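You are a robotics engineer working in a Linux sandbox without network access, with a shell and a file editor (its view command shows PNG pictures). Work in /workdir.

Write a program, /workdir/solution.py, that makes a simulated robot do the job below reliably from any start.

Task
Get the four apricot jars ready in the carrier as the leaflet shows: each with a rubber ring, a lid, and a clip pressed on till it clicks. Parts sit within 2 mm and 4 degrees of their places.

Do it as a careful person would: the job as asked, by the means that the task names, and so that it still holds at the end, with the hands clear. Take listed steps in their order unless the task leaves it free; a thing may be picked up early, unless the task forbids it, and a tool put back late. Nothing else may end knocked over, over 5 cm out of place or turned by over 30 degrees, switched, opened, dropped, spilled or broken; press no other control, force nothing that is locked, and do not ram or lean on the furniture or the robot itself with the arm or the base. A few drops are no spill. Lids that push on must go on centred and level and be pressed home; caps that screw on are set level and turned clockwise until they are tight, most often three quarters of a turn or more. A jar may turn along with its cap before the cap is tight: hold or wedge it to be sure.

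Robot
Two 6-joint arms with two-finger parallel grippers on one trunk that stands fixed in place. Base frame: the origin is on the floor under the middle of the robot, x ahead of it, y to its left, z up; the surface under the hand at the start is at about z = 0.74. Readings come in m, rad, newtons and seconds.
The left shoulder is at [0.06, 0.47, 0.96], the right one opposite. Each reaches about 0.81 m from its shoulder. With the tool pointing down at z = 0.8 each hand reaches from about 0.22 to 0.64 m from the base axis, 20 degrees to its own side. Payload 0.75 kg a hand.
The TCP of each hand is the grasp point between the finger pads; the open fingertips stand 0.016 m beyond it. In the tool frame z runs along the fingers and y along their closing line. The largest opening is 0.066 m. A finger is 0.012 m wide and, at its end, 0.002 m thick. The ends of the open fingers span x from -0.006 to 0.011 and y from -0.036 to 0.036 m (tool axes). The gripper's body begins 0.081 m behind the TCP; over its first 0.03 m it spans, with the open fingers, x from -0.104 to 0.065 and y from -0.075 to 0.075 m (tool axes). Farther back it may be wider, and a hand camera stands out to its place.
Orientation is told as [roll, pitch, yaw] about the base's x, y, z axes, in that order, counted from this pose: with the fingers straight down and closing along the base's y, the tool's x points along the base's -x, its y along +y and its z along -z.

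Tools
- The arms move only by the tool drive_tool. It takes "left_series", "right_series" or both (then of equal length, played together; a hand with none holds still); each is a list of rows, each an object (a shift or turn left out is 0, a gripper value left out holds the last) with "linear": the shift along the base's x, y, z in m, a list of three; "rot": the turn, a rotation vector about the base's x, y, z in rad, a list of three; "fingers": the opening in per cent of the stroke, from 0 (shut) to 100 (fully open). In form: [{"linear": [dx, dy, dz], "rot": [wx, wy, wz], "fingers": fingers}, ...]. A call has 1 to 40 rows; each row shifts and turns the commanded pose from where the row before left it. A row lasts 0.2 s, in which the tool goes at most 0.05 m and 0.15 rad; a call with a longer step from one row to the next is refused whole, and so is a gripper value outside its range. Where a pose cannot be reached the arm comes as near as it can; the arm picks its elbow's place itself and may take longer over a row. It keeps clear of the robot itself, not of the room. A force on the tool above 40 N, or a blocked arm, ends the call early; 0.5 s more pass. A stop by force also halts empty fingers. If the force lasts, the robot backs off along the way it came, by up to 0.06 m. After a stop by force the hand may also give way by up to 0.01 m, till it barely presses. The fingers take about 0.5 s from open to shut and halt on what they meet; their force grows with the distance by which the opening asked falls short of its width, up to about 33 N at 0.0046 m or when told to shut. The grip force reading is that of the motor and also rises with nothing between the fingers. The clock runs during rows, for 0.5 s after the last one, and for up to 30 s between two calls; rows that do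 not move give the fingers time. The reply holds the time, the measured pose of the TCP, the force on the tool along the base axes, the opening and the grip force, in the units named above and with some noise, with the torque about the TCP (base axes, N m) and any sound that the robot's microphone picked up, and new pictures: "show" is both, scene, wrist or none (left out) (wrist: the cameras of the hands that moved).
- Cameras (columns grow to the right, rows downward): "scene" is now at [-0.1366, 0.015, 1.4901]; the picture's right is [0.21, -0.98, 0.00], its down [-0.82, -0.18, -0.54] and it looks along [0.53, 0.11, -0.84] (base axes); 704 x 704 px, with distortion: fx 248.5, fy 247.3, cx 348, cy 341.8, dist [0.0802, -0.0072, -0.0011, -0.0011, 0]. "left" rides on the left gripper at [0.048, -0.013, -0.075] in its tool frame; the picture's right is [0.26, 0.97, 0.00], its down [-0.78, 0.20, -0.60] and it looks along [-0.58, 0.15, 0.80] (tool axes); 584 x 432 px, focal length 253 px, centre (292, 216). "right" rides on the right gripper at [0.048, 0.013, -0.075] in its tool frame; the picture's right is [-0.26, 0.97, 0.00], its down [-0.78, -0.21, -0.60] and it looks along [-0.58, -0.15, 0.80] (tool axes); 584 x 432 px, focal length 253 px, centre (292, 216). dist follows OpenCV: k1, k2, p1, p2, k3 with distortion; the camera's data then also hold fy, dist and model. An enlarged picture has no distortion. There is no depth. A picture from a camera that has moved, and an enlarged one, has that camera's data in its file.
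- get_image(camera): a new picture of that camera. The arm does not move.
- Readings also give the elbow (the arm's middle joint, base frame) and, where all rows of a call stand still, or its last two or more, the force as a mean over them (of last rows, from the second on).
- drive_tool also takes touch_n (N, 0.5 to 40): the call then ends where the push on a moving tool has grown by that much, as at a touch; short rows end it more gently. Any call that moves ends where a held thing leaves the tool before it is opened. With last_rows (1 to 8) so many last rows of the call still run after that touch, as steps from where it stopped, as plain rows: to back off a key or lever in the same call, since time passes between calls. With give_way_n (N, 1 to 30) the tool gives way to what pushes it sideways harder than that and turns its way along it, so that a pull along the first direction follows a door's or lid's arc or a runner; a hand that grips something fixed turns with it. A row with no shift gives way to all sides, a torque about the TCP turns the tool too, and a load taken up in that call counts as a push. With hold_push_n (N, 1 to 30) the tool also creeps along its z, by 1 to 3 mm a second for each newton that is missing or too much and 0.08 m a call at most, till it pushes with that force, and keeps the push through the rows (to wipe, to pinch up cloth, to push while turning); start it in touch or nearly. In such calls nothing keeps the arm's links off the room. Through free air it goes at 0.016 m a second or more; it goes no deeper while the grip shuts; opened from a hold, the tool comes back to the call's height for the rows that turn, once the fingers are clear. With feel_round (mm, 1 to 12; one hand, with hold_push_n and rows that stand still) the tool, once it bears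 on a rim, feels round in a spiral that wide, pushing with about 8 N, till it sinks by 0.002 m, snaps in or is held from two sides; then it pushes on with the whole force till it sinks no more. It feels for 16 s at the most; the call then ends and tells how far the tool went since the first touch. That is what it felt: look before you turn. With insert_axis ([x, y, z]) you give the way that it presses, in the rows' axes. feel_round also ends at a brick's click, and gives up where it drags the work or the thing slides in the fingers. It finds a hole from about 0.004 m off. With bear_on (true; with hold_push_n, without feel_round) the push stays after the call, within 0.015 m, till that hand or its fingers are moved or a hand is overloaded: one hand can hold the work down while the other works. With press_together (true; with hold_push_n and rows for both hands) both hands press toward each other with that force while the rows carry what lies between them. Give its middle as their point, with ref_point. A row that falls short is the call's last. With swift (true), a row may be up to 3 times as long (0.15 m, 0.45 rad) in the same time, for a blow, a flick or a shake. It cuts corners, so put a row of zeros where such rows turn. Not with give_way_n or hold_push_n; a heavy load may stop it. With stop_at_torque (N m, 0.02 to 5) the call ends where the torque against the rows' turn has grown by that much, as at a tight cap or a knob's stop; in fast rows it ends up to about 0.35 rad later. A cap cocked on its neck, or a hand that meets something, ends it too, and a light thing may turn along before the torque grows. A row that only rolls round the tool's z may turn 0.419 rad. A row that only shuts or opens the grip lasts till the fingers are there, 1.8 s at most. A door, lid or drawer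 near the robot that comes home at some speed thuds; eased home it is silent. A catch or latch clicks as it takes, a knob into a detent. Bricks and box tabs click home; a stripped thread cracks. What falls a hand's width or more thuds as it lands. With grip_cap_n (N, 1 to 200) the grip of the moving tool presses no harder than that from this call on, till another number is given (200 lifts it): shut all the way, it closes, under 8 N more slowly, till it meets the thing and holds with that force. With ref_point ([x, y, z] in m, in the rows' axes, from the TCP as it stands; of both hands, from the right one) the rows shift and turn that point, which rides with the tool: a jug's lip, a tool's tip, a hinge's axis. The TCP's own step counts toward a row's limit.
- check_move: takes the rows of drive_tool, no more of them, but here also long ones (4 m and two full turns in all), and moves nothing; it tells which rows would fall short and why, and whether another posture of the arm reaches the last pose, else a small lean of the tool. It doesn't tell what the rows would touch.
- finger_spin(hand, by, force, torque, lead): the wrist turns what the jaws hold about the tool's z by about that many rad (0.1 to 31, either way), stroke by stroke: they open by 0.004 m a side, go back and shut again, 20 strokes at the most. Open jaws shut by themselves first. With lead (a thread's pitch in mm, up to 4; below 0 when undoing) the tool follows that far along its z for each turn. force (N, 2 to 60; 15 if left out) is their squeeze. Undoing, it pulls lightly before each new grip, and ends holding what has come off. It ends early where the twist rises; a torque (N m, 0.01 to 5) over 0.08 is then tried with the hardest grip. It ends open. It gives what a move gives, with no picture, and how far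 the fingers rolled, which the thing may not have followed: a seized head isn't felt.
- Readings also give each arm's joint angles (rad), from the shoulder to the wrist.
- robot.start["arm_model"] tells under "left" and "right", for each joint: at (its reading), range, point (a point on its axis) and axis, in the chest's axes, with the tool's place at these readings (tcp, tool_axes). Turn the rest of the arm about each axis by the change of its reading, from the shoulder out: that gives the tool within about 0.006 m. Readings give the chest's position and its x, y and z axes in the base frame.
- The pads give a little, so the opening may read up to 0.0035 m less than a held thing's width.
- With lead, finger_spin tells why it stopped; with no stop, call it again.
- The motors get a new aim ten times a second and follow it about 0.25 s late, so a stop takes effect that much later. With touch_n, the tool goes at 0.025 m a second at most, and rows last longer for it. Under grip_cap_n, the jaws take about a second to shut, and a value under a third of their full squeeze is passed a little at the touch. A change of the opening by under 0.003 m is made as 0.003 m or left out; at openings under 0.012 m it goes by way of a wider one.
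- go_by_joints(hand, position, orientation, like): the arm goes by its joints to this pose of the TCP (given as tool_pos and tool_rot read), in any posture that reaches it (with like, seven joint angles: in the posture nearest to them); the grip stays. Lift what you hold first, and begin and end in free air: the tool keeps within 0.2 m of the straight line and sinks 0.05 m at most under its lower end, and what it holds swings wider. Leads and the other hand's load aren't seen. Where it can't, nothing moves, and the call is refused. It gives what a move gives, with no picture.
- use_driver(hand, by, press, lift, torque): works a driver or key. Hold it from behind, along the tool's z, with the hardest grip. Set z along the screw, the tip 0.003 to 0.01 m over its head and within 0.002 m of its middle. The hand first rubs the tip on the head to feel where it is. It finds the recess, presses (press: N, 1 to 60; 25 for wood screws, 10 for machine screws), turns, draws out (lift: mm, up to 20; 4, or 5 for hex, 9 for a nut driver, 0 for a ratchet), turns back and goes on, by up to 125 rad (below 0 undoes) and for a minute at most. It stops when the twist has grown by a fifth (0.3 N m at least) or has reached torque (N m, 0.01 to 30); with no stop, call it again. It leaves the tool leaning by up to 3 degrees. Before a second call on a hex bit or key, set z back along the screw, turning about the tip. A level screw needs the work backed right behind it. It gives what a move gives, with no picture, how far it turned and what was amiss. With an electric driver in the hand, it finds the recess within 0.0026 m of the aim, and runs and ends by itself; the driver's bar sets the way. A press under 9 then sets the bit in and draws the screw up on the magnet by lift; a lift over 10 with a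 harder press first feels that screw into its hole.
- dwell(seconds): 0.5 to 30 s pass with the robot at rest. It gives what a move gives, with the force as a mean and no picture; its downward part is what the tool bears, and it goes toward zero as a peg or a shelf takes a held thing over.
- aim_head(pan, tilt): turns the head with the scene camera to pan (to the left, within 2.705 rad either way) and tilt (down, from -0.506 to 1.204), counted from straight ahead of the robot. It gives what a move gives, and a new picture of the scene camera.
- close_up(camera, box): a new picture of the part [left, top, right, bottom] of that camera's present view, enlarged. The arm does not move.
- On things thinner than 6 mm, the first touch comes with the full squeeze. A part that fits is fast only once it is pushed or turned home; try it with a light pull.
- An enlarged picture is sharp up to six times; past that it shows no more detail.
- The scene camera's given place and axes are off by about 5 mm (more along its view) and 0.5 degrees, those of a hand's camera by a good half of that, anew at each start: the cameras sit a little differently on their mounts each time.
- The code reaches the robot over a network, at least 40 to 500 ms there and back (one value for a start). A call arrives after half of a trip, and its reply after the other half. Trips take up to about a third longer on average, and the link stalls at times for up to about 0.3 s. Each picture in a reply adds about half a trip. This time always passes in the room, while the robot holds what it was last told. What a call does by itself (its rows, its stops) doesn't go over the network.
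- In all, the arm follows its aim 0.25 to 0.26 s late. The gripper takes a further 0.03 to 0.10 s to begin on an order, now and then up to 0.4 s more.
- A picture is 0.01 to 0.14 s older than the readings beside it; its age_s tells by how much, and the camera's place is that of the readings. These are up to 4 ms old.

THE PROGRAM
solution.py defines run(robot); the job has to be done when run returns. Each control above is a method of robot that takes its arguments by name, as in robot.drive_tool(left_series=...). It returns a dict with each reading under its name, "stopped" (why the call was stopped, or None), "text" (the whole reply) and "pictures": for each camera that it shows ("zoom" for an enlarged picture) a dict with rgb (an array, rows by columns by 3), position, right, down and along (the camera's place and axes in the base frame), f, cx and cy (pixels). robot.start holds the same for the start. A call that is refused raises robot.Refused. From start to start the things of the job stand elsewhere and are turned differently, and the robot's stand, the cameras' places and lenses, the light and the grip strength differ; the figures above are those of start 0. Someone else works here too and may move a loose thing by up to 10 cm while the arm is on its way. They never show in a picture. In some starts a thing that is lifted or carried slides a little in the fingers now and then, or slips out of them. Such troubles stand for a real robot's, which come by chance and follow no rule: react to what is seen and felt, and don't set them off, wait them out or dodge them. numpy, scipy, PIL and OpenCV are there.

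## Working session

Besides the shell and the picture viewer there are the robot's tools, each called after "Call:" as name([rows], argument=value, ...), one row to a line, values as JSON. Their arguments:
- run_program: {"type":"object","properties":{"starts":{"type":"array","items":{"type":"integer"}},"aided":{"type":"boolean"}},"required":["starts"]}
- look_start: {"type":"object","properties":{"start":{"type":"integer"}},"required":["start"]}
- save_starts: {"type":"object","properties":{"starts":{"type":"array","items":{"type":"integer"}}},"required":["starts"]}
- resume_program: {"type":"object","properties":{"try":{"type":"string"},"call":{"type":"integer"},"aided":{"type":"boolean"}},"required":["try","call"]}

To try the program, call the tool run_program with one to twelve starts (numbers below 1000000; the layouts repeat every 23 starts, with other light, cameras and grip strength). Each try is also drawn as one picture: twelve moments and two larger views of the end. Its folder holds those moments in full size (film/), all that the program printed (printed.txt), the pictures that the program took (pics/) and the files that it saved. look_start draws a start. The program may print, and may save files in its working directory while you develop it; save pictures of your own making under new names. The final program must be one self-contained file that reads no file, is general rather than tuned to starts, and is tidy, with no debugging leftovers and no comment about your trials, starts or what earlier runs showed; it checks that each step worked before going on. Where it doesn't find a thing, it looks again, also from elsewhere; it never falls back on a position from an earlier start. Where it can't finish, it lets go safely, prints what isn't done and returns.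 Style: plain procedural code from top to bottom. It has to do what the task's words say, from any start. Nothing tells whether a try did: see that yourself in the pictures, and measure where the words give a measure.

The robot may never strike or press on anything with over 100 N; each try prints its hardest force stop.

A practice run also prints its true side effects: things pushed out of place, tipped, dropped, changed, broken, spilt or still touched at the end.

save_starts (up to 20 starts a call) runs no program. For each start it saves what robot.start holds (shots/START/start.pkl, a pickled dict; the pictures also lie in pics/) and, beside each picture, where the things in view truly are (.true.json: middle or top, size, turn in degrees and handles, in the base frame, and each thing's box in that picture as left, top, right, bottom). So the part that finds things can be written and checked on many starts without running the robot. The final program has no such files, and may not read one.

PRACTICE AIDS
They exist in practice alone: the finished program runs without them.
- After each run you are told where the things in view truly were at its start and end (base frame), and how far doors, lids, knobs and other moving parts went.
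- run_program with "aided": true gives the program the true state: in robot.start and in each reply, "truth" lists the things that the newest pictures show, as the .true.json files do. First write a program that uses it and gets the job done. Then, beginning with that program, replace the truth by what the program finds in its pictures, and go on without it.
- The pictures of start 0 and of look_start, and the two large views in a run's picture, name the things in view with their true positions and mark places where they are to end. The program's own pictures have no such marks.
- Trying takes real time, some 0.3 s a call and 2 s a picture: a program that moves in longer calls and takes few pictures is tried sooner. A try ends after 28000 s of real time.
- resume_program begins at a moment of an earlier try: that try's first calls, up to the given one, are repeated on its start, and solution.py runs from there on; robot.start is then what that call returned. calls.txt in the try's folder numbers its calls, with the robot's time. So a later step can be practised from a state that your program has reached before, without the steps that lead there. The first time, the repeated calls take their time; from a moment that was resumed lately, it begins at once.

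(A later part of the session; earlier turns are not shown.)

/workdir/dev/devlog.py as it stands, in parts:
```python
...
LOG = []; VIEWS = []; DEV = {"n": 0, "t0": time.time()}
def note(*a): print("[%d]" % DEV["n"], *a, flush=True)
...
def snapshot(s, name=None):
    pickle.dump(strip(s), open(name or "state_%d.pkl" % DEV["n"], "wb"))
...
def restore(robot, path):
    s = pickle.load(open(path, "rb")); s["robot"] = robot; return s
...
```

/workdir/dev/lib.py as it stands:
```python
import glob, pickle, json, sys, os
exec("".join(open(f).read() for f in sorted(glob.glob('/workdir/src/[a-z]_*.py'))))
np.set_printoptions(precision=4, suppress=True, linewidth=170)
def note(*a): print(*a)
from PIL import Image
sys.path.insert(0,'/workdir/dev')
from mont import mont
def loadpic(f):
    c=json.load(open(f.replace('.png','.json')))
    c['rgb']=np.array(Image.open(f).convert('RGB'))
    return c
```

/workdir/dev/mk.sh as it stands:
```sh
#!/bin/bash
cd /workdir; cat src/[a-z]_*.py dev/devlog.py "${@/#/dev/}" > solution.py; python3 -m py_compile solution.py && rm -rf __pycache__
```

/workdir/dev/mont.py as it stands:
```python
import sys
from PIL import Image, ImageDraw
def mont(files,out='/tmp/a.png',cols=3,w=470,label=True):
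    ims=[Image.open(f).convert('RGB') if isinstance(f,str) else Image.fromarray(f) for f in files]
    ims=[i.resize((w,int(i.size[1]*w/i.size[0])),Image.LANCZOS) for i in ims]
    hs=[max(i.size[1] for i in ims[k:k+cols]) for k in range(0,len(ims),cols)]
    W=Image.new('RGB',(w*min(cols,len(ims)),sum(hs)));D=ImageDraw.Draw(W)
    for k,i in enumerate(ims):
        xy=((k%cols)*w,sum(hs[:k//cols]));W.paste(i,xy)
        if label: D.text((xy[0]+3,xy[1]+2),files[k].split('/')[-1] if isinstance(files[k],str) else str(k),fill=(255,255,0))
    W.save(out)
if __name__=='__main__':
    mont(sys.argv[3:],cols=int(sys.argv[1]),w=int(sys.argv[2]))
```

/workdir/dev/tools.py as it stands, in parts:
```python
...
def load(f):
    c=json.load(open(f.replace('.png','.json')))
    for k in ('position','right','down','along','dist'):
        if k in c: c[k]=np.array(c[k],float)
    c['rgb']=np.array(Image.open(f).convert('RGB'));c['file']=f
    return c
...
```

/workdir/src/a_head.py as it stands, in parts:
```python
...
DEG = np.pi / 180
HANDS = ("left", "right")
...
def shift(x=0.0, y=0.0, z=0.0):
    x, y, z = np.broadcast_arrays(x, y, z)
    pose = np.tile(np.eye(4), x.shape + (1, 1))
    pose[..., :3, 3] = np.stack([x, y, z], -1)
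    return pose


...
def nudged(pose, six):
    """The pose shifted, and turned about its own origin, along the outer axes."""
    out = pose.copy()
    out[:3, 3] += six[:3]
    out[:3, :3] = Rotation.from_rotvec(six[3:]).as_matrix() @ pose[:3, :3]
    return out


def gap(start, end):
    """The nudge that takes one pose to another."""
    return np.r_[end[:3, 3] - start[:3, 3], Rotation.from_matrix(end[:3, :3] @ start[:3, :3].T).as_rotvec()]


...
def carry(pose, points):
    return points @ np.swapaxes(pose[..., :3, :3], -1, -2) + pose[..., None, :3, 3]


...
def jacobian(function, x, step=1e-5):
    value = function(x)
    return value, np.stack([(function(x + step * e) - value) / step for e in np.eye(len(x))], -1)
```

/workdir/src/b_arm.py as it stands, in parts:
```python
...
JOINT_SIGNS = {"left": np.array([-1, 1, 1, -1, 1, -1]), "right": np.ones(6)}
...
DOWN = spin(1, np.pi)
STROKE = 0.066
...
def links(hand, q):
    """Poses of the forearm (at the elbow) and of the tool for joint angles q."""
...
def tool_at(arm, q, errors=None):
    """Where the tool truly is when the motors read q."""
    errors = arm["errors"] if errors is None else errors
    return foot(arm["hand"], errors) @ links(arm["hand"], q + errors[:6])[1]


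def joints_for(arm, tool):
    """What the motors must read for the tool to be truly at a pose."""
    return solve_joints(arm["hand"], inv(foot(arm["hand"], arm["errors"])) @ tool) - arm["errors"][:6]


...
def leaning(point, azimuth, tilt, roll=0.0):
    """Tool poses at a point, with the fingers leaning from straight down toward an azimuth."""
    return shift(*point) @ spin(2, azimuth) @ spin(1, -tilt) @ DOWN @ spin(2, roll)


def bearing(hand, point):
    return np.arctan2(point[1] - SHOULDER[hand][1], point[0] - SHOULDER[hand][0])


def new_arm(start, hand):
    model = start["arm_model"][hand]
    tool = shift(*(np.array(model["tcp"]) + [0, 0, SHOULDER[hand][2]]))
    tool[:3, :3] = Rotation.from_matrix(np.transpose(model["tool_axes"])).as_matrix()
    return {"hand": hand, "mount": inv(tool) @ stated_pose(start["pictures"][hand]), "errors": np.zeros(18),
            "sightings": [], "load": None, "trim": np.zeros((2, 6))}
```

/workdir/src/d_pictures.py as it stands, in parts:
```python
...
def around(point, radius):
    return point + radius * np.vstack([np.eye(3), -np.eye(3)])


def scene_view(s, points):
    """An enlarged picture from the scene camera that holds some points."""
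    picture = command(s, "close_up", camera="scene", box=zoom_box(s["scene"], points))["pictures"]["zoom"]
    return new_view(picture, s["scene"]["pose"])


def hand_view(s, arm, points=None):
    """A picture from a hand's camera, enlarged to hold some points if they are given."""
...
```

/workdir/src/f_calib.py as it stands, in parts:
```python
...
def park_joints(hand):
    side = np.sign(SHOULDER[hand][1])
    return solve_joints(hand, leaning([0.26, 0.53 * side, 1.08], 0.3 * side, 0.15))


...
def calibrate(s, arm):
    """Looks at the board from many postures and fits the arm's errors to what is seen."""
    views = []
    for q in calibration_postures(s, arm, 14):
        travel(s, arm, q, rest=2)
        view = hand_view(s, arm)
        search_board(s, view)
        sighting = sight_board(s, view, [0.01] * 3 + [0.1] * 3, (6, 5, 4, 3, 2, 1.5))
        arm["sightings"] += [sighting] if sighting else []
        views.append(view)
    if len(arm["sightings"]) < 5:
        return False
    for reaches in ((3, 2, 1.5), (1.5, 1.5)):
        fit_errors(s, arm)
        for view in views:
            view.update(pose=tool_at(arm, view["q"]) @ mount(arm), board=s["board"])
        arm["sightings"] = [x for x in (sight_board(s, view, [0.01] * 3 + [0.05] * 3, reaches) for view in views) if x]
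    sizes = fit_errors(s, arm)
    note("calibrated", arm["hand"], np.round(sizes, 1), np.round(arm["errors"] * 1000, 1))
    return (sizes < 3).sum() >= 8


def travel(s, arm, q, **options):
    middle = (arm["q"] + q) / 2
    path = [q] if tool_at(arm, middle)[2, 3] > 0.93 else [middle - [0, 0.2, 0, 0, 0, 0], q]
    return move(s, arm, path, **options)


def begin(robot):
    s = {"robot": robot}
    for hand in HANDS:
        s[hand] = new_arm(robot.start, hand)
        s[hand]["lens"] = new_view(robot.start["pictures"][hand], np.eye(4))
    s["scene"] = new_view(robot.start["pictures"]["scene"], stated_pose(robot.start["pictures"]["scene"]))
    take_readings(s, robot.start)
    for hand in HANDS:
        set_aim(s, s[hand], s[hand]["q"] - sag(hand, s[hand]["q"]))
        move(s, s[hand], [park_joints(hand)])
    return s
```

```bash
cd /workdir; head -22 runs/018_start0/printed.txt
```

```text
V 0 q [-0.73  0.64  1.32 -0.04  0.74  0.26] trim [-0.9  0.3  2.   3.3  2.3 -1.8]
      1.1  -0.3   0.1   1.6   0.2   0.1  -0.1   0.2  -0.1   0.4   0.6   0.1
      0.9   1.4   0.1  -0.2  -0.4   1.0   0.8  -0.8  -0.6  -0.0   0.4   0.3
      2.2  -2.3   1.4   0.9   1.3  -1.0   1.5  -1.0  -0.2  -0.6   0.9  -0.1
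    rot [1.9 2.9 3.2]
V 0 q [-0.69  0.76  1.2   0.33  0.48 -1.56] trim [-0.1  2.  -4.1  0.3  4.7  2.3]
      0.9   0.4  -1.0  -0.3  -0.1   0.5  -0.1  -0.9   0.4   0.3  -0.0  -0.4
      0.2  -0.1  -0.7  -0.3  -0.0   0.4  -1.1   0.7   0.1  -0.2   0.1   0.3
      2.4   0.0   1.0  -1.5  -0.8   1.9  -1.8   0.4  -0.2  -0.7   1.0  -0.4
    rot [3.1 2.7 3.8]
V 0 q [-0.8   0.56  1.5  -0.04  1.07  1.96] trim [ 1.2  3.4 -5.4  1.2  3.1 -1.4]
     -0.5  -0.0  -0.4  -0.1  -0.5   0.6   0.6  -1.6   0.6   0.6   0.1  -0.5
     -0.4  -0.5  -0.2  -0.2  -0.3  -0.2  -0.1  -0.2   0.7  -0.1   0.1  -0.0
      0.9  -0.8  -0.5  -0.4  -0.0  -0.2  -0.2  -0.0   1.6  -0.7   0.1  -1.3
    rot [1.4 2.9 1.6]
V 1 q [-0.73  0.64  1.32 -0.04  0.74  0.27] trim [-1.3  3.4 -2.4  4.  -1.6 -2.8]
      1.0  -0.0  -0.8  -0.3   0.9  -0.6  -0.0  -0.1   0.1  -1.0   0.1   0.3
     -0.5  -0.3   0.6   0.5  -0.5   0.4   0.3  -1.3   0.3  -0.3   0.5   0.7
      1.4   1.0  -0.3   0.5  -0.8   0.6  -2.1   0.8   0.4   0.5  -0.8  -0.3
    rot [2.1 2.1 3.6]
V 1 q [-0.69  0.77  1.2   0.33  0.48 -1.55] trim [-1.2  2.7 -4.2  2.5 -0.8 -2.5]
     -0.4   0.6  -1.0  -0.3   0.5  -0.3   1.0  -1.4   1.3  -0.1  -0.7   0.8
```

```bash
cd /workdir; cat > /tmp/s5.py <<'EOF'
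exec(open('/workdir/dev/lib.py').read())
R=[]
for run in ('017_start0','017_start19'):
    L=pickle.load(open(f'/workdir/runs/{run}/log.pkl','rb'))
    for h in HANDS:
        rows=[]
        for d in L:
            if d['call']=='drive_tool' and h+'_series' in d['kw'] and h+'_mean force' in d:
                q=d['q'][h]; T=links(h,q)[1]
                J=jacobian(lambda x: gap(T,links(h,x)[1]),q)[1]
                w=np.r_[d[h+'_wrist_force'],d[h+'_ft_torque']]
                lever=-jacobian(lambda x: (links(h, x)[1] @ shift(-0.04, 0, -0.11))[2, 3], q)[1]
                rows.append(np.c_[J.T@w,q-d['aim'][h],lever])
        rows=np.array(rows)
        print(run,h,len(rows))
        for j in range(6):
            A=np.c_[rows[:,j,0],rows[:,j,2]]; c=np.linalg.lstsq(A,rows[:,j,1],rcond=1e-6)[0]
            print('  ',j,'kp %.1f'%(1/c[0]),'sag %.3f'%c[1],'rms %.1f'%((rows[:,j,1]-A@c).std()*1000),'tau sd %.2f'%rows[:,j,0].std())
EOF
python3 /tmp/s5.py
```

```text
017_start0 left 44
   0 kp 283.1 sag 0.000 rms 2.8 tau sd 0.21
   1 kp 101.1 sag 0.033 rms 3.7 tau sd 1.20
   2 kp 159.6 sag 0.020 rms 3.5 tau sd 0.87
   3 kp 185.1 sag 0.097 rms 3.5 tau sd 0.19
   4 kp 194.1 sag 0.106 rms 3.7 tau sd 0.21
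   5 kp 18.4 sag -0.017 rms 4.1 tau sd 0.04
017_start0 right 44
   0 kp 390.5 sag 0.000 rms 3.0 tau sd 0.27
   1 kp 102.7 sag 0.030 rms 4.4 tau sd 1.15
   2 kp 157.2 sag 0.032 rms 4.6 tau sd 0.87
   3 kp 518.2 sag 0.074 rms 3.8 tau sd 0.19
   4 kp 459.0 sag 0.047 rms 4.4 tau sd 0.33
   5 kp 25.9 sag 0.061 rms 4.2 tau sd 0.04
017_start19 left 44
   0 kp 227.0 sag 0.000 rms 3.4 tau sd 0.25
   1 kp 92.3 sag 0.033 rms 4.9 tau sd 1.06
   2 kp 209.2 sag 0.023 rms 5.7 tau sd 0.67
   3 kp 146.1 sag 0.103 rms 4.1 tau sd 0.17
   4 kp 429.5 sag 0.077 rms 3.6 tau sd 0.25
   5 kp 16.6 sag -0.114 rms 5.4 tau sd 0.05
017_start19 right 44
   0 kp 395.7 sag 0.000 rms 3.3 tau sd 0.24
   1 kp 93.3 sag 0.031 rms 4.8 tau sd 1.08
   2 kp 173.1 sag 0.031 rms 5.9 tau sd 0.62
   3 kp 206.7 sag 0.079 rms 4.8 tau sd 0.15
   4 kp -1169.2 sag 0.057 rms 5.2 tau sd 0.25
   5 kp 20.9 sag -0.049 rms 5.4 tau sd 0.04
```

```bash
cd /workdir; cat > src/c_motion.py <<'EOF'

# ---------------------------------------------------------------- motion
#
# The joints give under the arm's weight and stick by friction, so every move aims off for both. What
# is still missed goes into the arm's trim.

SAG = np.array([0, 0.039, 0.027, 0.09, 0.06, 0])
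STICK = np.array([0.0024, 0, 0.0055, 0.002, 0.003, 0.002])
STICK_BY_LOAD = np.array([0, 0.03, 0, 0, 0, 0])
LEAST_STEP = np.array([0.0005, 0.0005, 0.001, 0.002, 0.002, 0.004])


def command(s, name, **arguments):
    """Calls the robot and takes its readings over."""
    reply = getattr(s["robot"], name)(**arguments)
    take_readings(s, reply)
    return reply


def take_readings(s, reply):
    """The joint readings are coarse, so they are sharpened with the reading of the tool's place."""
    for hand in HANDS:
        if hand + "_tool_pos" in reply:
            q = np.delete(reply[hand + "_joint angles"], 2) * JOINT_SIGNS[hand]
            place, slope = jacobian(lambda x: links(hand, x)[1][:3, 3], q)
            miss = np.array(reply[hand + "_tool_pos"]) - place
            s[hand].update(q=q + slope.T @ np.linalg.solve(slope @ slope.T + 0.03 * np.eye(3), miss),
                           opening=reply[hand + "_opening"], force=np.array(reply[hand + "_wrist_force"]))


def tool_now(arm):
    return tool_at(arm, arm["q"])


def resting_aim(arm, q):
    """The aim at which the joints rest at q with no help from friction, and how far friction holds them."""
    heights = (links(arm["hand"], q + np.vstack([np.zeros(6), 1e-5 * np.eye(6)]))[1] @ shift(-0.04, 0, -0.11))[:, 2, 3]
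    lever = (heights[0] - heights[1:]) / 1e-5
    return q - SAG * lever + arm["trim"], STICK + STICK_BY_LOAD * np.abs(lever)


def rows_along(hand, aims, pace):
    """Rows that take the commanded pose through joint aims, on straight lines in joint space."""
    rows = []
    for start, end in zip(aims, aims[1:]):
        count = max(1, int(np.ceil(np.abs(end - start).max() / (0.16 * pace))))
        while True:
            poses = links(hand, np.linspace(start, end, count + 1))[1]
            steps = np.array([gap(a, b) for a, b in zip(poses, poses[1:])])
            over = max(np.linalg.norm(steps[:, :3], axis=1).max() / (0.045 * pace),
                       np.linalg.norm(steps[:, 3:], axis=1).max() / (0.145 * min(1, 1.5 * pace)))
            if over <= 1:
                break
            count = int(np.ceil(count * over))
        rows += [{"linear": step[:3].tolist(), "rot": step[3:].tolist()} for step in steps]
    return rows


def drive(s, arm, aims, pace=1.0, fingers=None, **options):
    """Sends joint aims as rows. After a stop or a shortfall the commanded pose is no longer known."""
    rows = rows_along(arm["hand"], [arm["aim"], *aims], pace)
    if fingers is not None:
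        rows[0]["fingers"] = float(np.clip(100 * fingers / STROKE, 0, 100))
    arm["aim"] = aims[-1]
    for first in range(0, len(rows), 40):
        reply = command(s, "drive_tool", **{arm["hand"] + "_series": rows[first:first + 40]}, **options)
        if reply["stopped"] or "out of reach" in reply["text"]:
            arm.update(lost=True, aim=resting_aim(arm, arm["q"])[0])
            break
    return reply


def set_aim(s, arm, aim):
    """Goes to a joint aim in free air by the joints, which makes the commanded pose known."""
    tool = links(arm["hand"], aim)[1]
    command(s, "go_by_joints", hand=arm["hand"], position=tool[:3, 3].tolist(),
            orientation=Rotation.from_matrix((tool @ DOWN)[:3, :3]).as_euler("xyz").tolist(),
            like=np.insert(aim * JOINT_SIGNS[arm["hand"]], 2, 0).tolist())
    arm.update(aim=aim, lost=False)


def move(s, arm, path, pace=1.0, hold=True, free=True, **options):
    """Moves through joint readings. With `hold` the aim is eased back at the end, so that the arm does not creep."""
    aims, before = [], arm["q"]
    for q in path:
        rest, stick = resting_aim(arm, q)
        aims.append(rest + stick * np.clip((q - before) / LEAST_STEP, -1, 1))
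        before = q
    reply = drive(s, arm, aims + [aims[-1], rest] * hold, pace, **options)
    if free and not reply["stopped"]:
        arm["trim"] = np.clip(arm["trim"] + 0.5 * np.clip(path[-1] - arm["q"], -0.008, 0.008), -0.03, 0.03)
    return reply


def line_to(arm, start, end, step=0.01):
    """Joint readings along the straight way from one tool pose to another."""
    way = gap(start, end)
    count = int(max(np.linalg.norm(way[:3]) / step, np.linalg.norm(way[3:]) / 0.1)) + 1
    return joints_for(arm, np.array([nudged(start, way * k / count) for k in range(1, count + 1)]))


def glide(s, arm, tool, pace=0.4, **options):
    return move(s, arm, line_to(arm, tool_now(arm), tool, 0.035 * pace), pace, **options)


def settle(s, arm, tool, point, across, upright=0.001, tries=8):
    """Corrects in free air until a point of the tool's frame is where it should be, across and upright."""
    for _ in range(tries):
        miss = carry(tool_now(arm), point)[0] - carry(tool, point)[0]
        if np.hypot(*miss[:2]) < across and abs(miss[2]) < upright:
            return True
        move(s, arm, [joints_for(arm, tool)])
    return False


def set_fingers(s, arm, opening, **options):
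    rows = [{"fingers": float(np.clip(100 * opening / STROKE, 0, 100))}, {"linear": [0, 0, 0]}]
    return command(s, "drive_tool", **{arm["hand"] + "_series": rows}, **options)
EOF
sed -i 's/"trim": np.zeros((2, 6))/"trim": np.zeros(6)/' src/b_arm.py
sed -i 's/set_aim(s, s\[hand\], s\[hand\]\["q"\] - sag(hand, s\[hand\]\["q"\]))/set_aim(s, s[hand], resting_aim(s[hand], s[hand]["q"])[0])/; s/travel(s, arm, q, rest=2)/travel(s, arm, q)/' src/f_calib.py
cat >> dev/devlog.py <<'EOF'
def resume(robot, path):
    s = restore(robot, path); take_readings(s, robot.start); s["truth"] = robot.start.get("truth")
    for h in HANDS:
        if np.shape(s[h]["trim"]) != (6,): s[h]["trim"] = np.zeros(6)
    return s
def to_world(s, p, cy): return carry(s["board"], np.array(p, float) - [0.54, cy, 0.749])[0]
def truth_of(s, name, near):
    T = s["truth"]["things"] if isinstance(s["truth"], dict) else s["truth"]
    T = [t for t in T if name in t["name"]]
    if not T: return None
    t = min(T, key=lambda t: np.linalg.norm(np.array(t["centre"])[:len(near)] - near))
    return {k: t[k] for k in ("centre", "yaw", "tilt", "foot_top_z", "size")}
def last(arm):
    d = [d for d in LOG if "time_s" in d][-1]; h = arm["hand"]
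    return "t %.0f F %s open %.1f grip %.1f" % (d["time_s"], d[h + "_wrist_force"], d[h + "_opening"] * 1000, d[h + "_finger_force"])
def err(arm, T): return np.round(gap(T, tool_now(arm)) * 1000, 1)
EOF
cat > dev/x3.py <<'EOF'
PAD = np.array([0.0035, 0, 0.009])
def at_pad(p, az, tilt, roll): return leaning(p, az, tilt, roll) @ shift(*-PAD)
def up(T, h): return shift(0, 0, h) @ T
def experiment(robot):
    s = resume(robot, "/workdir/runs/011_start0/state_67.pkl"); cy = 0.025
    arm = s["left"]
    W = lambda p: to_world(s, p, cy)
    jar, goal = W([0.525, 0.225, 0.749]), W([0.495, -0.02, 0.749])
    tilt = 28 * DEG
    T = at_pad(jar + 0.06 * Z, bearing("left", jar), tilt, np.pi - 0.3 * 0); 
    T = at_pad(jar + 0.06 * Z, bearing("left", jar), tilt, 0)
    G = at_pad(goal + 0.06 * Z, bearing("left", goal), tilt, 0)
    print(joints_for(arm, T), joints_for(arm, G))
    travel(s, arm, joints_for(arm, up(T, 0.1)))
    hand_view(s, arm); hand_view(s, arm, around(jar + 0.05 * Z, 0.06))
    glide(s, arm, up(T, 0.045)); settle(s, arm, up(T, 0.045), PAD, 0.0006, 0.002); note(err(arm, up(T, 0.045)))
    hand_view(s, arm)
    glide(s, arm, T); note(err(arm, T), last(arm))
    hand_view(s, arm)
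    set_fingers(s, arm, 0); note(err(arm, T), last(arm))
    hand_view(s, arm)
    glide(s, arm, up(T, 0.07)); note(err(arm, up(T, 0.07)), last(arm), arm["trim"])
    hand_view(s, arm); note(truth_of(s, "apricot", jar))
    glide(s, arm, up(G, 0.07), pace=0.7); settle(s, arm, up(G, 0.07), PAD, 0.0006, 0.002)
    note(err(arm, up(G, 0.07)), last(arm), arm["trim"])
    hand_view(s, arm); note(truth_of(s, "apricot", goal))
    glide(s, arm, up(G, 0.04)); settle(s, arm, up(G, 0.04), PAD, 0.0006, 0.002)
    hand_view(s, arm); scene_view(s, around(goal, 0.05)); note(truth_of(s, "apricot", goal))
    for h in (0.02, 0.01, 0.006, 0.004, 0.002, 0, -0.002, -0.004):
        glide(s, arm, up(G, h), hold=False, free=h > 0.008); note(h, err(arm, up(G, h)), last(arm))
    hand_view(s, arm); note(truth_of(s, "apricot", goal))
    set_fingers(s, arm, 0.066); note(err(arm, G), last(arm))
    hand_view(s, arm)
    glide(s, arm, up(G, 0.08))
    hand_view(s, arm); hand_view(s, arm, around(goal + 0.05 * Z, 0.06)); note(truth_of(s, "apricot", goal))
    # press test on the table
    p = W([0.36, 0.1, 0.74]); T = leaning(p + 0.016 * Z, bearing("left", p), 0, 0)
    glide(s, arm, up(T, 0.2), pace=0.8, fingers=0); glide(s, arm, up(T, 0.01)); settle(s, arm, up(T, 0.01), PAD, 0.001)
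    for h in (0.004, 0.002, 0, -0.002, -0.005, -0.01, -0.02, -0.03, -0.04, -0.05, -0.06):
        r = move(s, arm, [joints_for(arm, up(T, h))], pace=0.2, hold=False, free=False)
        note(h, err(arm, T), last(arm), LOG[-1]["left_ft_torque"], np.round((arm["aim"] - arm["q"]) * 1000, 1))
        if r["stopped"]: break
    move(s, arm, [joints_for(arm, up(T, 0.0))], pace=0.3, hold=False, free=False)
    glide(s, arm, up(T, 0.2))
    travel(s, arm, park_joints("left"), fingers=0.066)
    snapshot(s)
EOF
bash dev/mk.sh x3.py
```

```text
(no output)
```

Call:
resume_program(try="011_start0", call=67, aided=true)

```text
start 0: the program ran to its end; ended at 189 s after 56 calls; force stops 1, the hardest at 47 N; side effects: none; picture: runs/019_start0/film.png
truly, at the start (base frame, m): jar carrier middle [0.54, 0.025, 0.764], turned -90.0 degrees; apricot jar middle [0.615, 0.225, 0.798], turned -90.0 degrees; rubber ring middle [0.645, -0.14, 0.761], turned -90.0 degrees; tin lid middle [0.694, -0.31, 0.752], turned 29.0 degrees; apricot jar middle [0.622, 0.484, 0.768], turned -4.0 degrees; rubber ring middle [0.645, -0.215, 0.761], turned -90.0 degrees; tin lid middle [0.573, -0.305, 0.754], turned -90.0 degrees; apricot jar middle [0.525, 0.225, 0.798], turned -90.0 degrees; rubber ring middle [0.573, -0.14, 0.761], turned -90.0 degrees; tin lid middle [0.497, -0.305, 0.754], turned -90.0 degrees; apricot jar middle [0.521, 0.347, 0.798], turned -167.0 degrees; rubber ring middle [0.573, -0.215, 0.761], turned -90.0 degrees; tin lid middle [0.497, -0.225, 0.754], turned -90.0 degrees; spring clip middle [0.42, 0.176, 0.753], turned -91.0 degrees; spring clip middle [0.455, 0.26, 0.767], turned -90.0 degrees; spring clip middle [0.439, 0.385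, 0.755], turned -113.0 degrees
truly, at the end (base frame, m): jar carrier middle [0.54, 0.025, 0.764], turned -90.0 degrees; apricot jar middle [0.615, 0.225, 0.798], turned -90.0 degrees; rubber ring middle [0.645, -0.14, 0.761], turned -90.0 degrees; tin lid middle [0.694, -0.31, 0.752], turned 29.0 degrees; apricot jar middle [0.622, 0.484, 0.768], turned -4.0 degrees; rubber ring middle [0.645, -0.215, 0.761], turned -90.0 degrees; tin lid middle [0.573, -0.305, 0.754], turned -90.0 degrees; apricot jar middle [0.496, -0.021, 0.806], turned -111.0 degrees; rubber ring middle [0.573, -0.14, 0.761], turned -90.0 degrees; tin lid middle [0.497, -0.305, 0.754], turned -90.0 degrees; apricot jar middle [0.521, 0.347, 0.798], turned -167.0 degrees; rubber ring middle [0.573, -0.215, 0.761], turned -90.0 degrees; tin lid middle [0.497, -0.225, 0.754], turned -90.0 degrees; spring clip middle [0.42, 0.176, 0.753], turned -91.0 degrees; spring clip middle [0.455, 0.26, 0.767], turned -90.0 degrees; spring clip middle [0.439, 0.385, 0.755], turned -113.0 degrees
111.0, 'tilt': 0, 'foot_top_z': [0.82, 0.919], 'size': [0.058, 0.058, 0.098]}
[28] {'centre': [0.495, -0.019, 0.837], 'yaw': -111.0, 'tilt': 0, 'foot_top_z': [0.787, 0.886], 'size': [0.058, 0.058, 0.098]}
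[29] 0.02 [-0.3 -0.3 -0.3 -3.6 -1.3  0.8] t 156 F [1.1, -1.4, -0.1] open 56.9 grip 33.5
[30] 0.01 [-0.6  0.3 -0.3 -1.7 -2.2 -2.6] t 156 F [1.2, -1.7, -1.3] open 56.9 grip 33.1
[31] 0.006 [ 0.2 -0.3  1.8 -0.6 -1.3 -2.3] t 157 F [-7.6, 8.8, 0.7] open 56.9 grip 33.6
[32] 0.004 [  1.7  -2.2   3.9  -9.6 -12.2  -0.8] t 158 F [-0.4, 1.6, 6.0] open 56.9 grip 33.2
[33] 0.002 [  1.6  -2.2   5.9 -10.2 -11.8  -5.2] t 159 F [5.0, -4.6, 8.7] open 56.9 grip 32.6
[34] 0 [  1.7  -2.2   7.8 -10.9 -12.4  -5.2] t 160 F [2.6, -2.6, 10.5] open 56.9 grip 33.2
[35] -0.002 [  1.7  -2.3   9.8 -11.3 -12.7  -5.3] t 160 F [-1.2, 2.5, 10.0] open 56.9 grip 32.8
[36] -0.004 [  1.7  -2.3  11.8 -11.3 -12.7  -5.3] t 161 F [-5.6, 7.0, 9.3] open 56.9 grip 33.2
[37] {'centre': [0.496, -0.021, 0.806], 'yaw': -111.0, 'tilt': 0, 'foot_top_z': [0.757, 0.855], 'size': [0.058, 0.058, 0.098]}
[38] [ 1.1 -1.5  0.5 -7.7 -6.3 -0.7] t 163 F [1.3, -2.1, 3.1] open 65.9 grip 0.0
[42] {'centre': [0.496, -0.021, 0.806], 'yaw': -111.0, 'tilt': 0, 'foot_top_z': [0.757, 0.855], 'size': [0.058, 0.058, 0.098]}
[47] 0.004 [-1.5  0.5  3.7  0.5  3.6 -0.9] t 175 F [-2.9, 4.5, 2.5] open 0.0 grip 26.0 [0.13, 0.05, -0.06] [  2.3  -0.5 -19.5   2.3  -2.3  -3.9]
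[48] 0.002 [-0.6  1.   1.   2.3  5.1  1.1] t 176 F [-3.7, 3.9, 2.6] open 0.0 grip 25.5 [0.12, 0.08, -0.02] [  2.5  -3.6 -16.2   4.3  -4.9  -3.9]
[49] 0 [ 0.3 -0.3  0.  -3.2  0.6  0.9] t 177 F [-0.8, 1.6, 2.4] open 0.0 grip 26.0 [0.08, 0.16, -0.02] [ -2.1  -1.7 -14.5   4.3  -0.2  -3.8]
[50] -0.002 [ 0.4 -0.4 -0.6 -4.2 -0.2  0.9] t 178 F [-2.1, 3.4, 6.1] open 0.0 grip 26.5 [0.0, 0.08, 0.03] [ -2.1   1.5 -12.3   4.3  -1.6  -3.8]
[51] -0.005 [ 0.4 -0.5 -0.7 -4.3 -0.3  0.9] t 178 F [-5.1, 6.8, 10.3] open 0.0 grip 25.7 [0.02, 0.05, 0.0] [ -2.    7.7 -15.8   4.3  -7.6  -3.8]
[52] -0.01 [ 0.6 -0.6 -0.8 -1.4  1.2  2.2] t 179 F [-10.0, 13.3, 21.0] open 0.0 grip 26.1 [0.16, 0.16, -0.01] [ -2.   15.9 -12.2   3.3 -22.9  -1.7]
[53] STOPPED stopped in row 2 (left hand): the force on the tool passed its limit at 47 N (the readings are from after the stop); the commanded pose is now the measured one
[53] -0.02 [ 2.7  0.6 -0.5  0.1 -4.8  2.3] t 181 F [-1.2, 2.2, 0.6] open 0.0 grip 0.1 [-0.05, -0.09, -0.02] [  1.4 -17.4  -9.9  -0.9   0.7  -0.5]
calls 56 pictures 13 real 60 s cpu 1 s
```

```bash
cd /workdir; cat runs/019_start0/printed.txt | head -16;  python3 dev/mont.py 4 480 $(ls runs/019_start0/pics/*.png | grep -v 000_)
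```

```text
[-0.4727  0.521   1.7562 -0.0369  0.3687 -0.0355] [-0.8339  0.9188  0.9837 -0.037   0.7414 -0.0361]
[12] [-0.3  0.5  0.3  1.4 -1.2  2.2]
[14] [ 1.  -0.   0.2  2.3 -0.8  0.1] t 140 F [1.0, -0.3, -1.0] open 65.9 grip 0.1
[16] [ 0.8 -0.6  0.3 -0.3 -2.6  2.5] t 142 F [0.6, -0.2, 0.0] open 56.9 grip 32.8
[18] [-2.2  1.2 -6.8  6.8 13.1 -0.8] t 144 F [-1.7, 0.7, -5.2] open 56.9 grip 32.7 [ 0.0002 -0.0007 -0.0017 -0.0056 -0.0008  0.0035]
[19] {'centre': [0.615, 0.225, 0.798], 'yaw': -90.0, 'tilt': 0, 'foot_top_z': [0.749, 0.847], 'size': [0.058, 0.058, 0.098]}
[23] [ 0.4  0.2  1.2 -0.   1.7 -0.7] t 151 F [0.7, -0.8, -2.7] open 56.9 grip 32.9 [ 0.0004 -0.0033 -0.0037 -0.0024 -0.0047  0.002 ]
[24] {'centre': [0.495, -0.019, 0.869], 'yaw': -111.0, 'tilt': 0, 'foot_top_z': [0.82, 0.919], 'size': [0.058, 0.058, 0.098]}
[28] {'centre': [0.495, -0.019, 0.837], 'yaw': -111.0, 'tilt': 0, 'foot_top_z': [0.787, 0.886], 'size': [0.058, 0.058, 0.098]}
[29] 0.02 [-0.3 -0.3 -0.3 -3.6 -1.3  0.8] t 156 F [1.1, -1.4, -0.1] open 56.9 grip 33.5
[30] 0.01 [-0.6  0.3 -0.3 -1.7 -2.2 -2.6] t 156 F [1.2, -1.7, -1.3] open 56.9 grip 33.1
[31] 0.006 [ 0.2 -0.3  1.8 -0.6 -1.3 -2.3] t 157 F [-7.6, 8.8, 0.7] open 56.9 grip 33.6
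[32] 0.004 [  1.7  -2.2   3.9  -9.6 -12.2  -0.8] t 158 F [-0.4, 1.6, 6.0] open 56.9 grip 33.2
[33] 0.002 [  1.6  -2.2   5.9 -10.2 -11.8  -5.2] t 159 F [5.0, -4.6, 8.7] open 56.9 grip 32.6
[34] 0 [  1.7  -2.2   7.8 -10.9 -12.4  -5.2] t 160 F [2.6, -2.6, 10.5] open 56.9 grip 33.2
[35] -0.002 [  1.7  -2.3   9.8 -11.3 -12.7  -5.3] t 160 F [-1.2, 2.5, 10.0] open 56.9 grip 32.8
```

View /tmp/a.png

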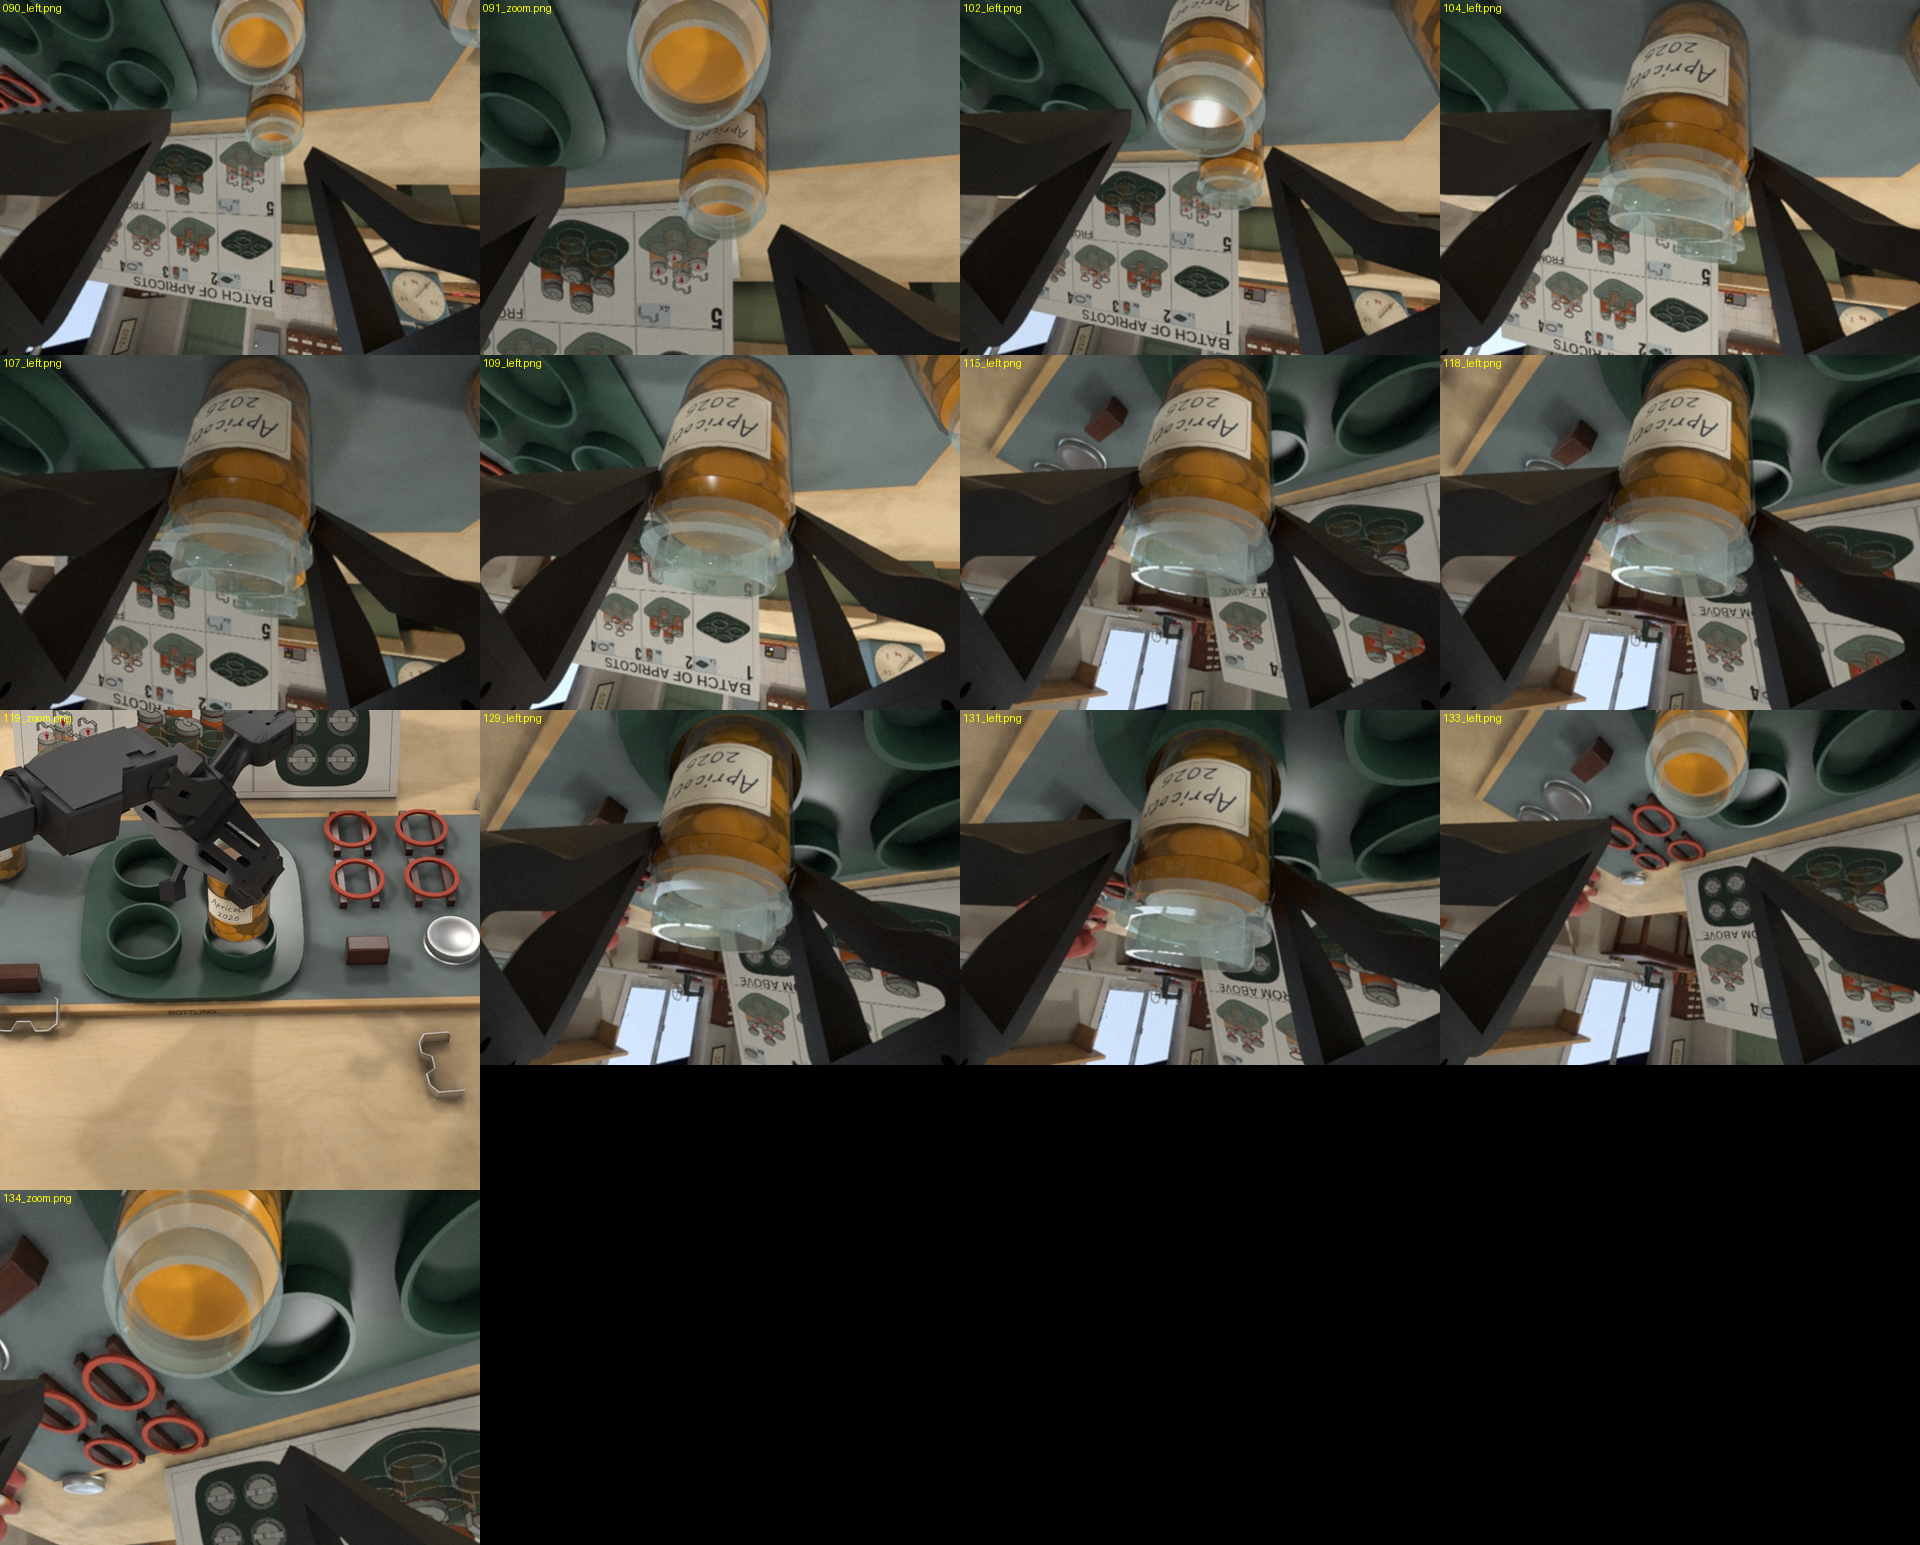

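```bash
cd /workdir; ls runs/019_start0/*.pkl; tail -2 runs/019_start0/calls.txt; cat >> dev/devlog.py <<'EOF'
PAD = np.array([0.0035, 0, 0.009])
def at_pad(p, az, tilt, roll): return leaning(p, az, tilt, roll) @ shift(*-PAD)
def up(T, h): return shift(0, 0, h) @ T
EOF
cat > dev/x4.py <<'EOF'
def experiment(robot):
    s = resume(robot, "/workdir/runs/019_start0/state_56.pkl"); cy = 0.025
    W = lambda p: to_world(s, p, cy)
    arm = s["right"]
    ring = W([0.573, -0.215, 0.761])
    T = at_pad(ring + 0.0005 * Z, bearing("right", ring), 20 * DEG, 0)
    print(joints_for(arm, T))
    travel(s, arm, joints_for(arm, up(T, 0.1)))
    glide(s, arm, up(T, 0.03)); settle(s, arm, up(T, 0.03), PAD, 0.0006, 0.002)
    hand_view(s, arm, around(ring, 0.04))
    for op, cap in ((0.0545, 200), (0.053, 200), (0.050, 200), (0, 1), (0, 3), (0, 10)):
        glide(s, arm, T); note(err(arm, T))
        set_fingers(s, arm, op, grip_cap_n=cap); note(op, cap, last(arm))
        glide(s, arm, up(T, 0.02)); note(last(arm), truth_of(s, "ring", ring))
        hand_view(s, arm, around(ring + 0.02 * Z, 0.04)); note(truth_of(s, "ring", ring + 0.02 * Z))
        glide(s, arm, T); set_fingers(s, arm, 0.066)
        glide(s, arm, up(T, 0.01))
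    glide(s, arm, up(T, 0.1)); hand_view(s, arm, around(ring, 0.04))
    # stiffness
    p = W([0.38, -0.25, 0.74]); T = leaning(p + 0.016 * Z, bearing("right", p) + 0.7, 0.5, 0.5); print(joints_for(arm, T))
    glide(s, arm, up(T, 0.1), pace=0.8, fingers=0, grip_cap_n=200); glide(s, arm, up(T, 0.01)); settle(s, arm, up(T, 0.01), PAD, 0.001)
    move(s, arm, [joints_for(arm, up(T, -0.002))], pace=0.2, hold=False, free=False)
    q = arm["q"].copy(); T = links("right", q)[1]
    J = jacobian(lambda x: gap(T, links("right", x)[1]), q)[1]
    K = np.array([43, 265, 227, 30, 60, 10]); rest = resting_aim(arm, q)[0]
    for F in ((0, 0, -5), (0, 0, -10), (0, 0, -15), (5, 0, -15), (-5, 0, -15), (0, 5, -15), (0, -5, -15), (0, 0, -20), (0, 0, -25), (0, 0, -10), (0, 0, -3)):
        r = drive(s, arm, [rest + J[:3].T @ np.array(F) / K] * 3, pace=0.3)
        w = np.r_[r["right_wrist_force"], r["right_ft_torque"]]
        note(F, np.round(w[:3], 1), np.round((arm["q"] - q) * 1000, 1), "tau", np.round(-J.T @ w, 2), "lead", np.round((arm["aim"] - resting_aim(arm, arm["q"])[0]) * 1000, 1))
        if r["stopped"]: break
    glide(s, arm, up(tool_now(arm), 0.15))
EOF
bash dev/mk.sh x4.py
```

```text
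runs/019_start0/log.pkl
runs/019_start0/state_56.pkl
runs/019_start0/views.pkl
122 185.4 s drive_tool
123 189.4 s drive_tool
```

Call:
resume_program(try="019_start0", call=123, aided=true)

```text
start 0: the program ran to its end; ended at 315 s after 77 calls; force stops 2, the hardest at 47 N; side effects: apricot ring is still touched; picture: runs/020_start0/film.png
truly, at the start (base frame, m): jar carrier middle [0.54, 0.025, 0.764], turned -90.0 degrees; apricot jar middle [0.615, 0.225, 0.798], turned -90.0 degrees; rubber ring middle [0.645, -0.14, 0.761], turned -90.0 degrees; tin lid middle [0.694, -0.31, 0.752], turned 29.0 degrees; apricot jar middle [0.622, 0.484, 0.768], turned -4.0 degrees; rubber ring middle [0.645, -0.215, 0.761], turned -90.0 degrees; tin lid middle [0.573, -0.305, 0.754], turned -90.0 degrees; apricot jar middle [0.525, 0.225, 0.798], turned -90.0 degrees; rubber ring middle [0.573, -0.14, 0.761], turned -90.0 degrees; tin lid middle [0.497, -0.305, 0.754], turned -90.0 degrees; apricot jar middle [0.521, 0.347, 0.798], turned -167.0 degrees; rubber ring middle [0.573, -0.215, 0.761], turned -90.0 degrees; tin lid middle [0.497, -0.225, 0.754], turned -90.0 degrees; spring clip middle [0.42, 0.176, 0.753], turned -91.0 degrees; spring clip middle [0.455, 0.26, 0.767], turned -90.0 degrees; spring clip middle [0.439, 0.385, 0.755], turned -113.0 degrees
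truly, at the end (base frame, m): jar carrier middle [0.53, 0.022, 0.764], turned -91.0 degrees; apricot jar middle [0.61, 0.22, 0.798], turned -91.0 degrees; rubber ring middle [0.631, -0.145, 0.761], turned -91.0 degrees; tin lid middle [0.686, -0.314, 0.751], turned 33.0 degrees; apricot jar middle [0.622, 0.484, 0.768], turned -4.0 degrees; rubber ring middle [0.629, -0.22, 0.761], turned -91.0 degrees; tin lid middle [0.556, -0.308, 0.754], turned -91.0 degrees; apricot jar middle [0.485, -0.022, 0.806], turned -112.0 degrees; rubber ring middle [0.559, -0.143, 0.761], turned -91.0 degrees; tin lid middle [0.48, -0.306, 0.754], turned -91.0 degrees; apricot jar middle [0.519, 0.345, 0.798], turned -168.0 degrees; rubber ring middle [0.37, -0.24, 0.912], turned -101.0 degrees; tin lid middle [0.482, -0.226, 0.754], turned -91.0 degrees; spring clip middle [0.416, 0.176, 0.755], turned -91.0 degrees; spring clip middle [0.451, 0.259, 0.767], turned -91.0 degrees; spring clip middle [0.439, 0.385, 0.755], turned -114.0 degrees
, 'foot_top_z': [0.748, 0.765], 'size': [0.055, 0.055, 0.004]}
[46] [ 0.  -1.7 -0.8 -2.5  4.   3.7]
[47] 0 10 t 265 F [2.2, 0.7, 0.5] open 51.1 grip 9.0
[48] STOPPED stopped in row 5 (right hand): the held thing left the tool; the commanded pose is now the measured one
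[48] t 267 F [1.3, 0.8, 0.7] open 22.0 grip 0.1 {'centre': [0.569, -0.198, 0.761], 'yaw': -111.0, 'tilt': 0, 'foot_top_z': [0.759, 0.763], 'size': [0.055, 0.055, 0.004]}
[49] {'centre': [0.569, -0.198, 0.761], 'yaw': -111.0, 'tilt': 0, 'foot_top_z': [0.759, 0.763], 'size': [0.055, 0.055, 0.004]}
[53] STOPPED stopped in row 6 (right hand): the force on the tool passed its limit at 40 N (the readings are from after the stop); the commanded pose is now the measured one
[ 0.4158  0.4754  2.1994  1.2173  0.4221 -1.5716]
[66] (0, 0, -5) [-2.6 -1.3 10.3] [ 0.2 -0.5  0.9  5.2 -0.  -6. ] tau [-0.24  3.25  0.61 -0.05 -0.69  0.06] lead [ -0.2   7.7   3.3 -11.2  -3.9   6. ]
[67] (0, 0, -10) [-2.3 -0.2 12.4] [ 0.2 -0.5 -0.2  0.1  0.2 -2. ] tau [-0.43  4.26  1.39 -0.28 -0.82 -0.  ] lead [ -0.2  14.9   8.7 -12.   -7.9   2. ]
[68] (0, 0, -15) [-2.5 -0.1 16.4] [ 0.7 -0.8 -1.  -6.8  0.3  1. ] tau [-0.49  5.76  2.1  -0.5  -1.15 -0.05] lead [ -0.7  22.4  13.7 -11.2 -11.9  -1. ]
[69] (5, 0, -15) [-9.9  0.1 19.6] [ 0.9 -0.5 -2.  -9.9 -1.5 19. ] tau [-2.28  5.44 -0.43 -0.27 -2.73 -0.14] lead [-27.   18.6   5.9   0.8 -22.9 -19. ]
[70] (-5, 0, -15) [ 5.1 -1.4 18. ] [  2.3  -0.8  -2.1 -12.   -1.7   0. ] tau [ 1.57  7.7   5.29 -0.77  0.21  0.05] lead [ 23.9  25.9  23.8 -14.8   3.    0. ]
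[71] (0, 5, -15) [ -2.2 -12.   20.4] [  2.2  -0.3  -1.7  -5.   -1.8 -13. ] tau [3.21 6.12 0.63 0.21 0.12 0.02] lead [34.8 20.4 10.5 -3.8  0.  13. ]
[72] (0, -5, -15) [-4.9  4.6 22.9] [ 0.8 -0.6 -1.7 -7.  -1.4  3. ] tau [-2.42  8.15  3.19 -0.98 -2.37 -0.17] lead [-37.8  23.7  18.4 -20.1 -20.   -3. ]
[73] (0, 0, -20) [-0.6  2.2 19.8] [  1.9  -0.8  -2.3 -11.9  -1.9   8. ] tau [-0.81  7.56  3.9  -0.9  -1.44 -0.09] lead [ -1.9  29.6  19.3 -12.  -13.5  -8. ]
[74] (0, 0, -25) [-1.6 -0.9 33. ] [ 3.5 -0.6 -1.7 -8.  -5.6  3. ] tau [-0.21 11.97  5.31 -0.98 -1.91 -0.01] lead [ -3.5  36.6  23.  -21.9 -13.7  -3. ]
[75] (0, 0, -10) [-0.4 -1.3 12.5] [  4.3  -1.1  -2.4 -13.8  -6.2  14. ] tau [ 0.21  4.46  1.89 -0.3  -0.66  0.02] lead [ -4.3  15.5  11.    1.9  -1.4 -14. ]
[76] (0, 0, -3) [-0.4 -0.8  5.2] [ 1.9 -1.1 -0.4  0.1 -3.9 -2. ] tau [ 0.18  1.85  0.7  -0.08 -0.1   0.02] lead [-1.9  5.4  2.9 -3.7  1.6  2. ]
calls 77 pictures 8 real 237 s cpu 1 s
```

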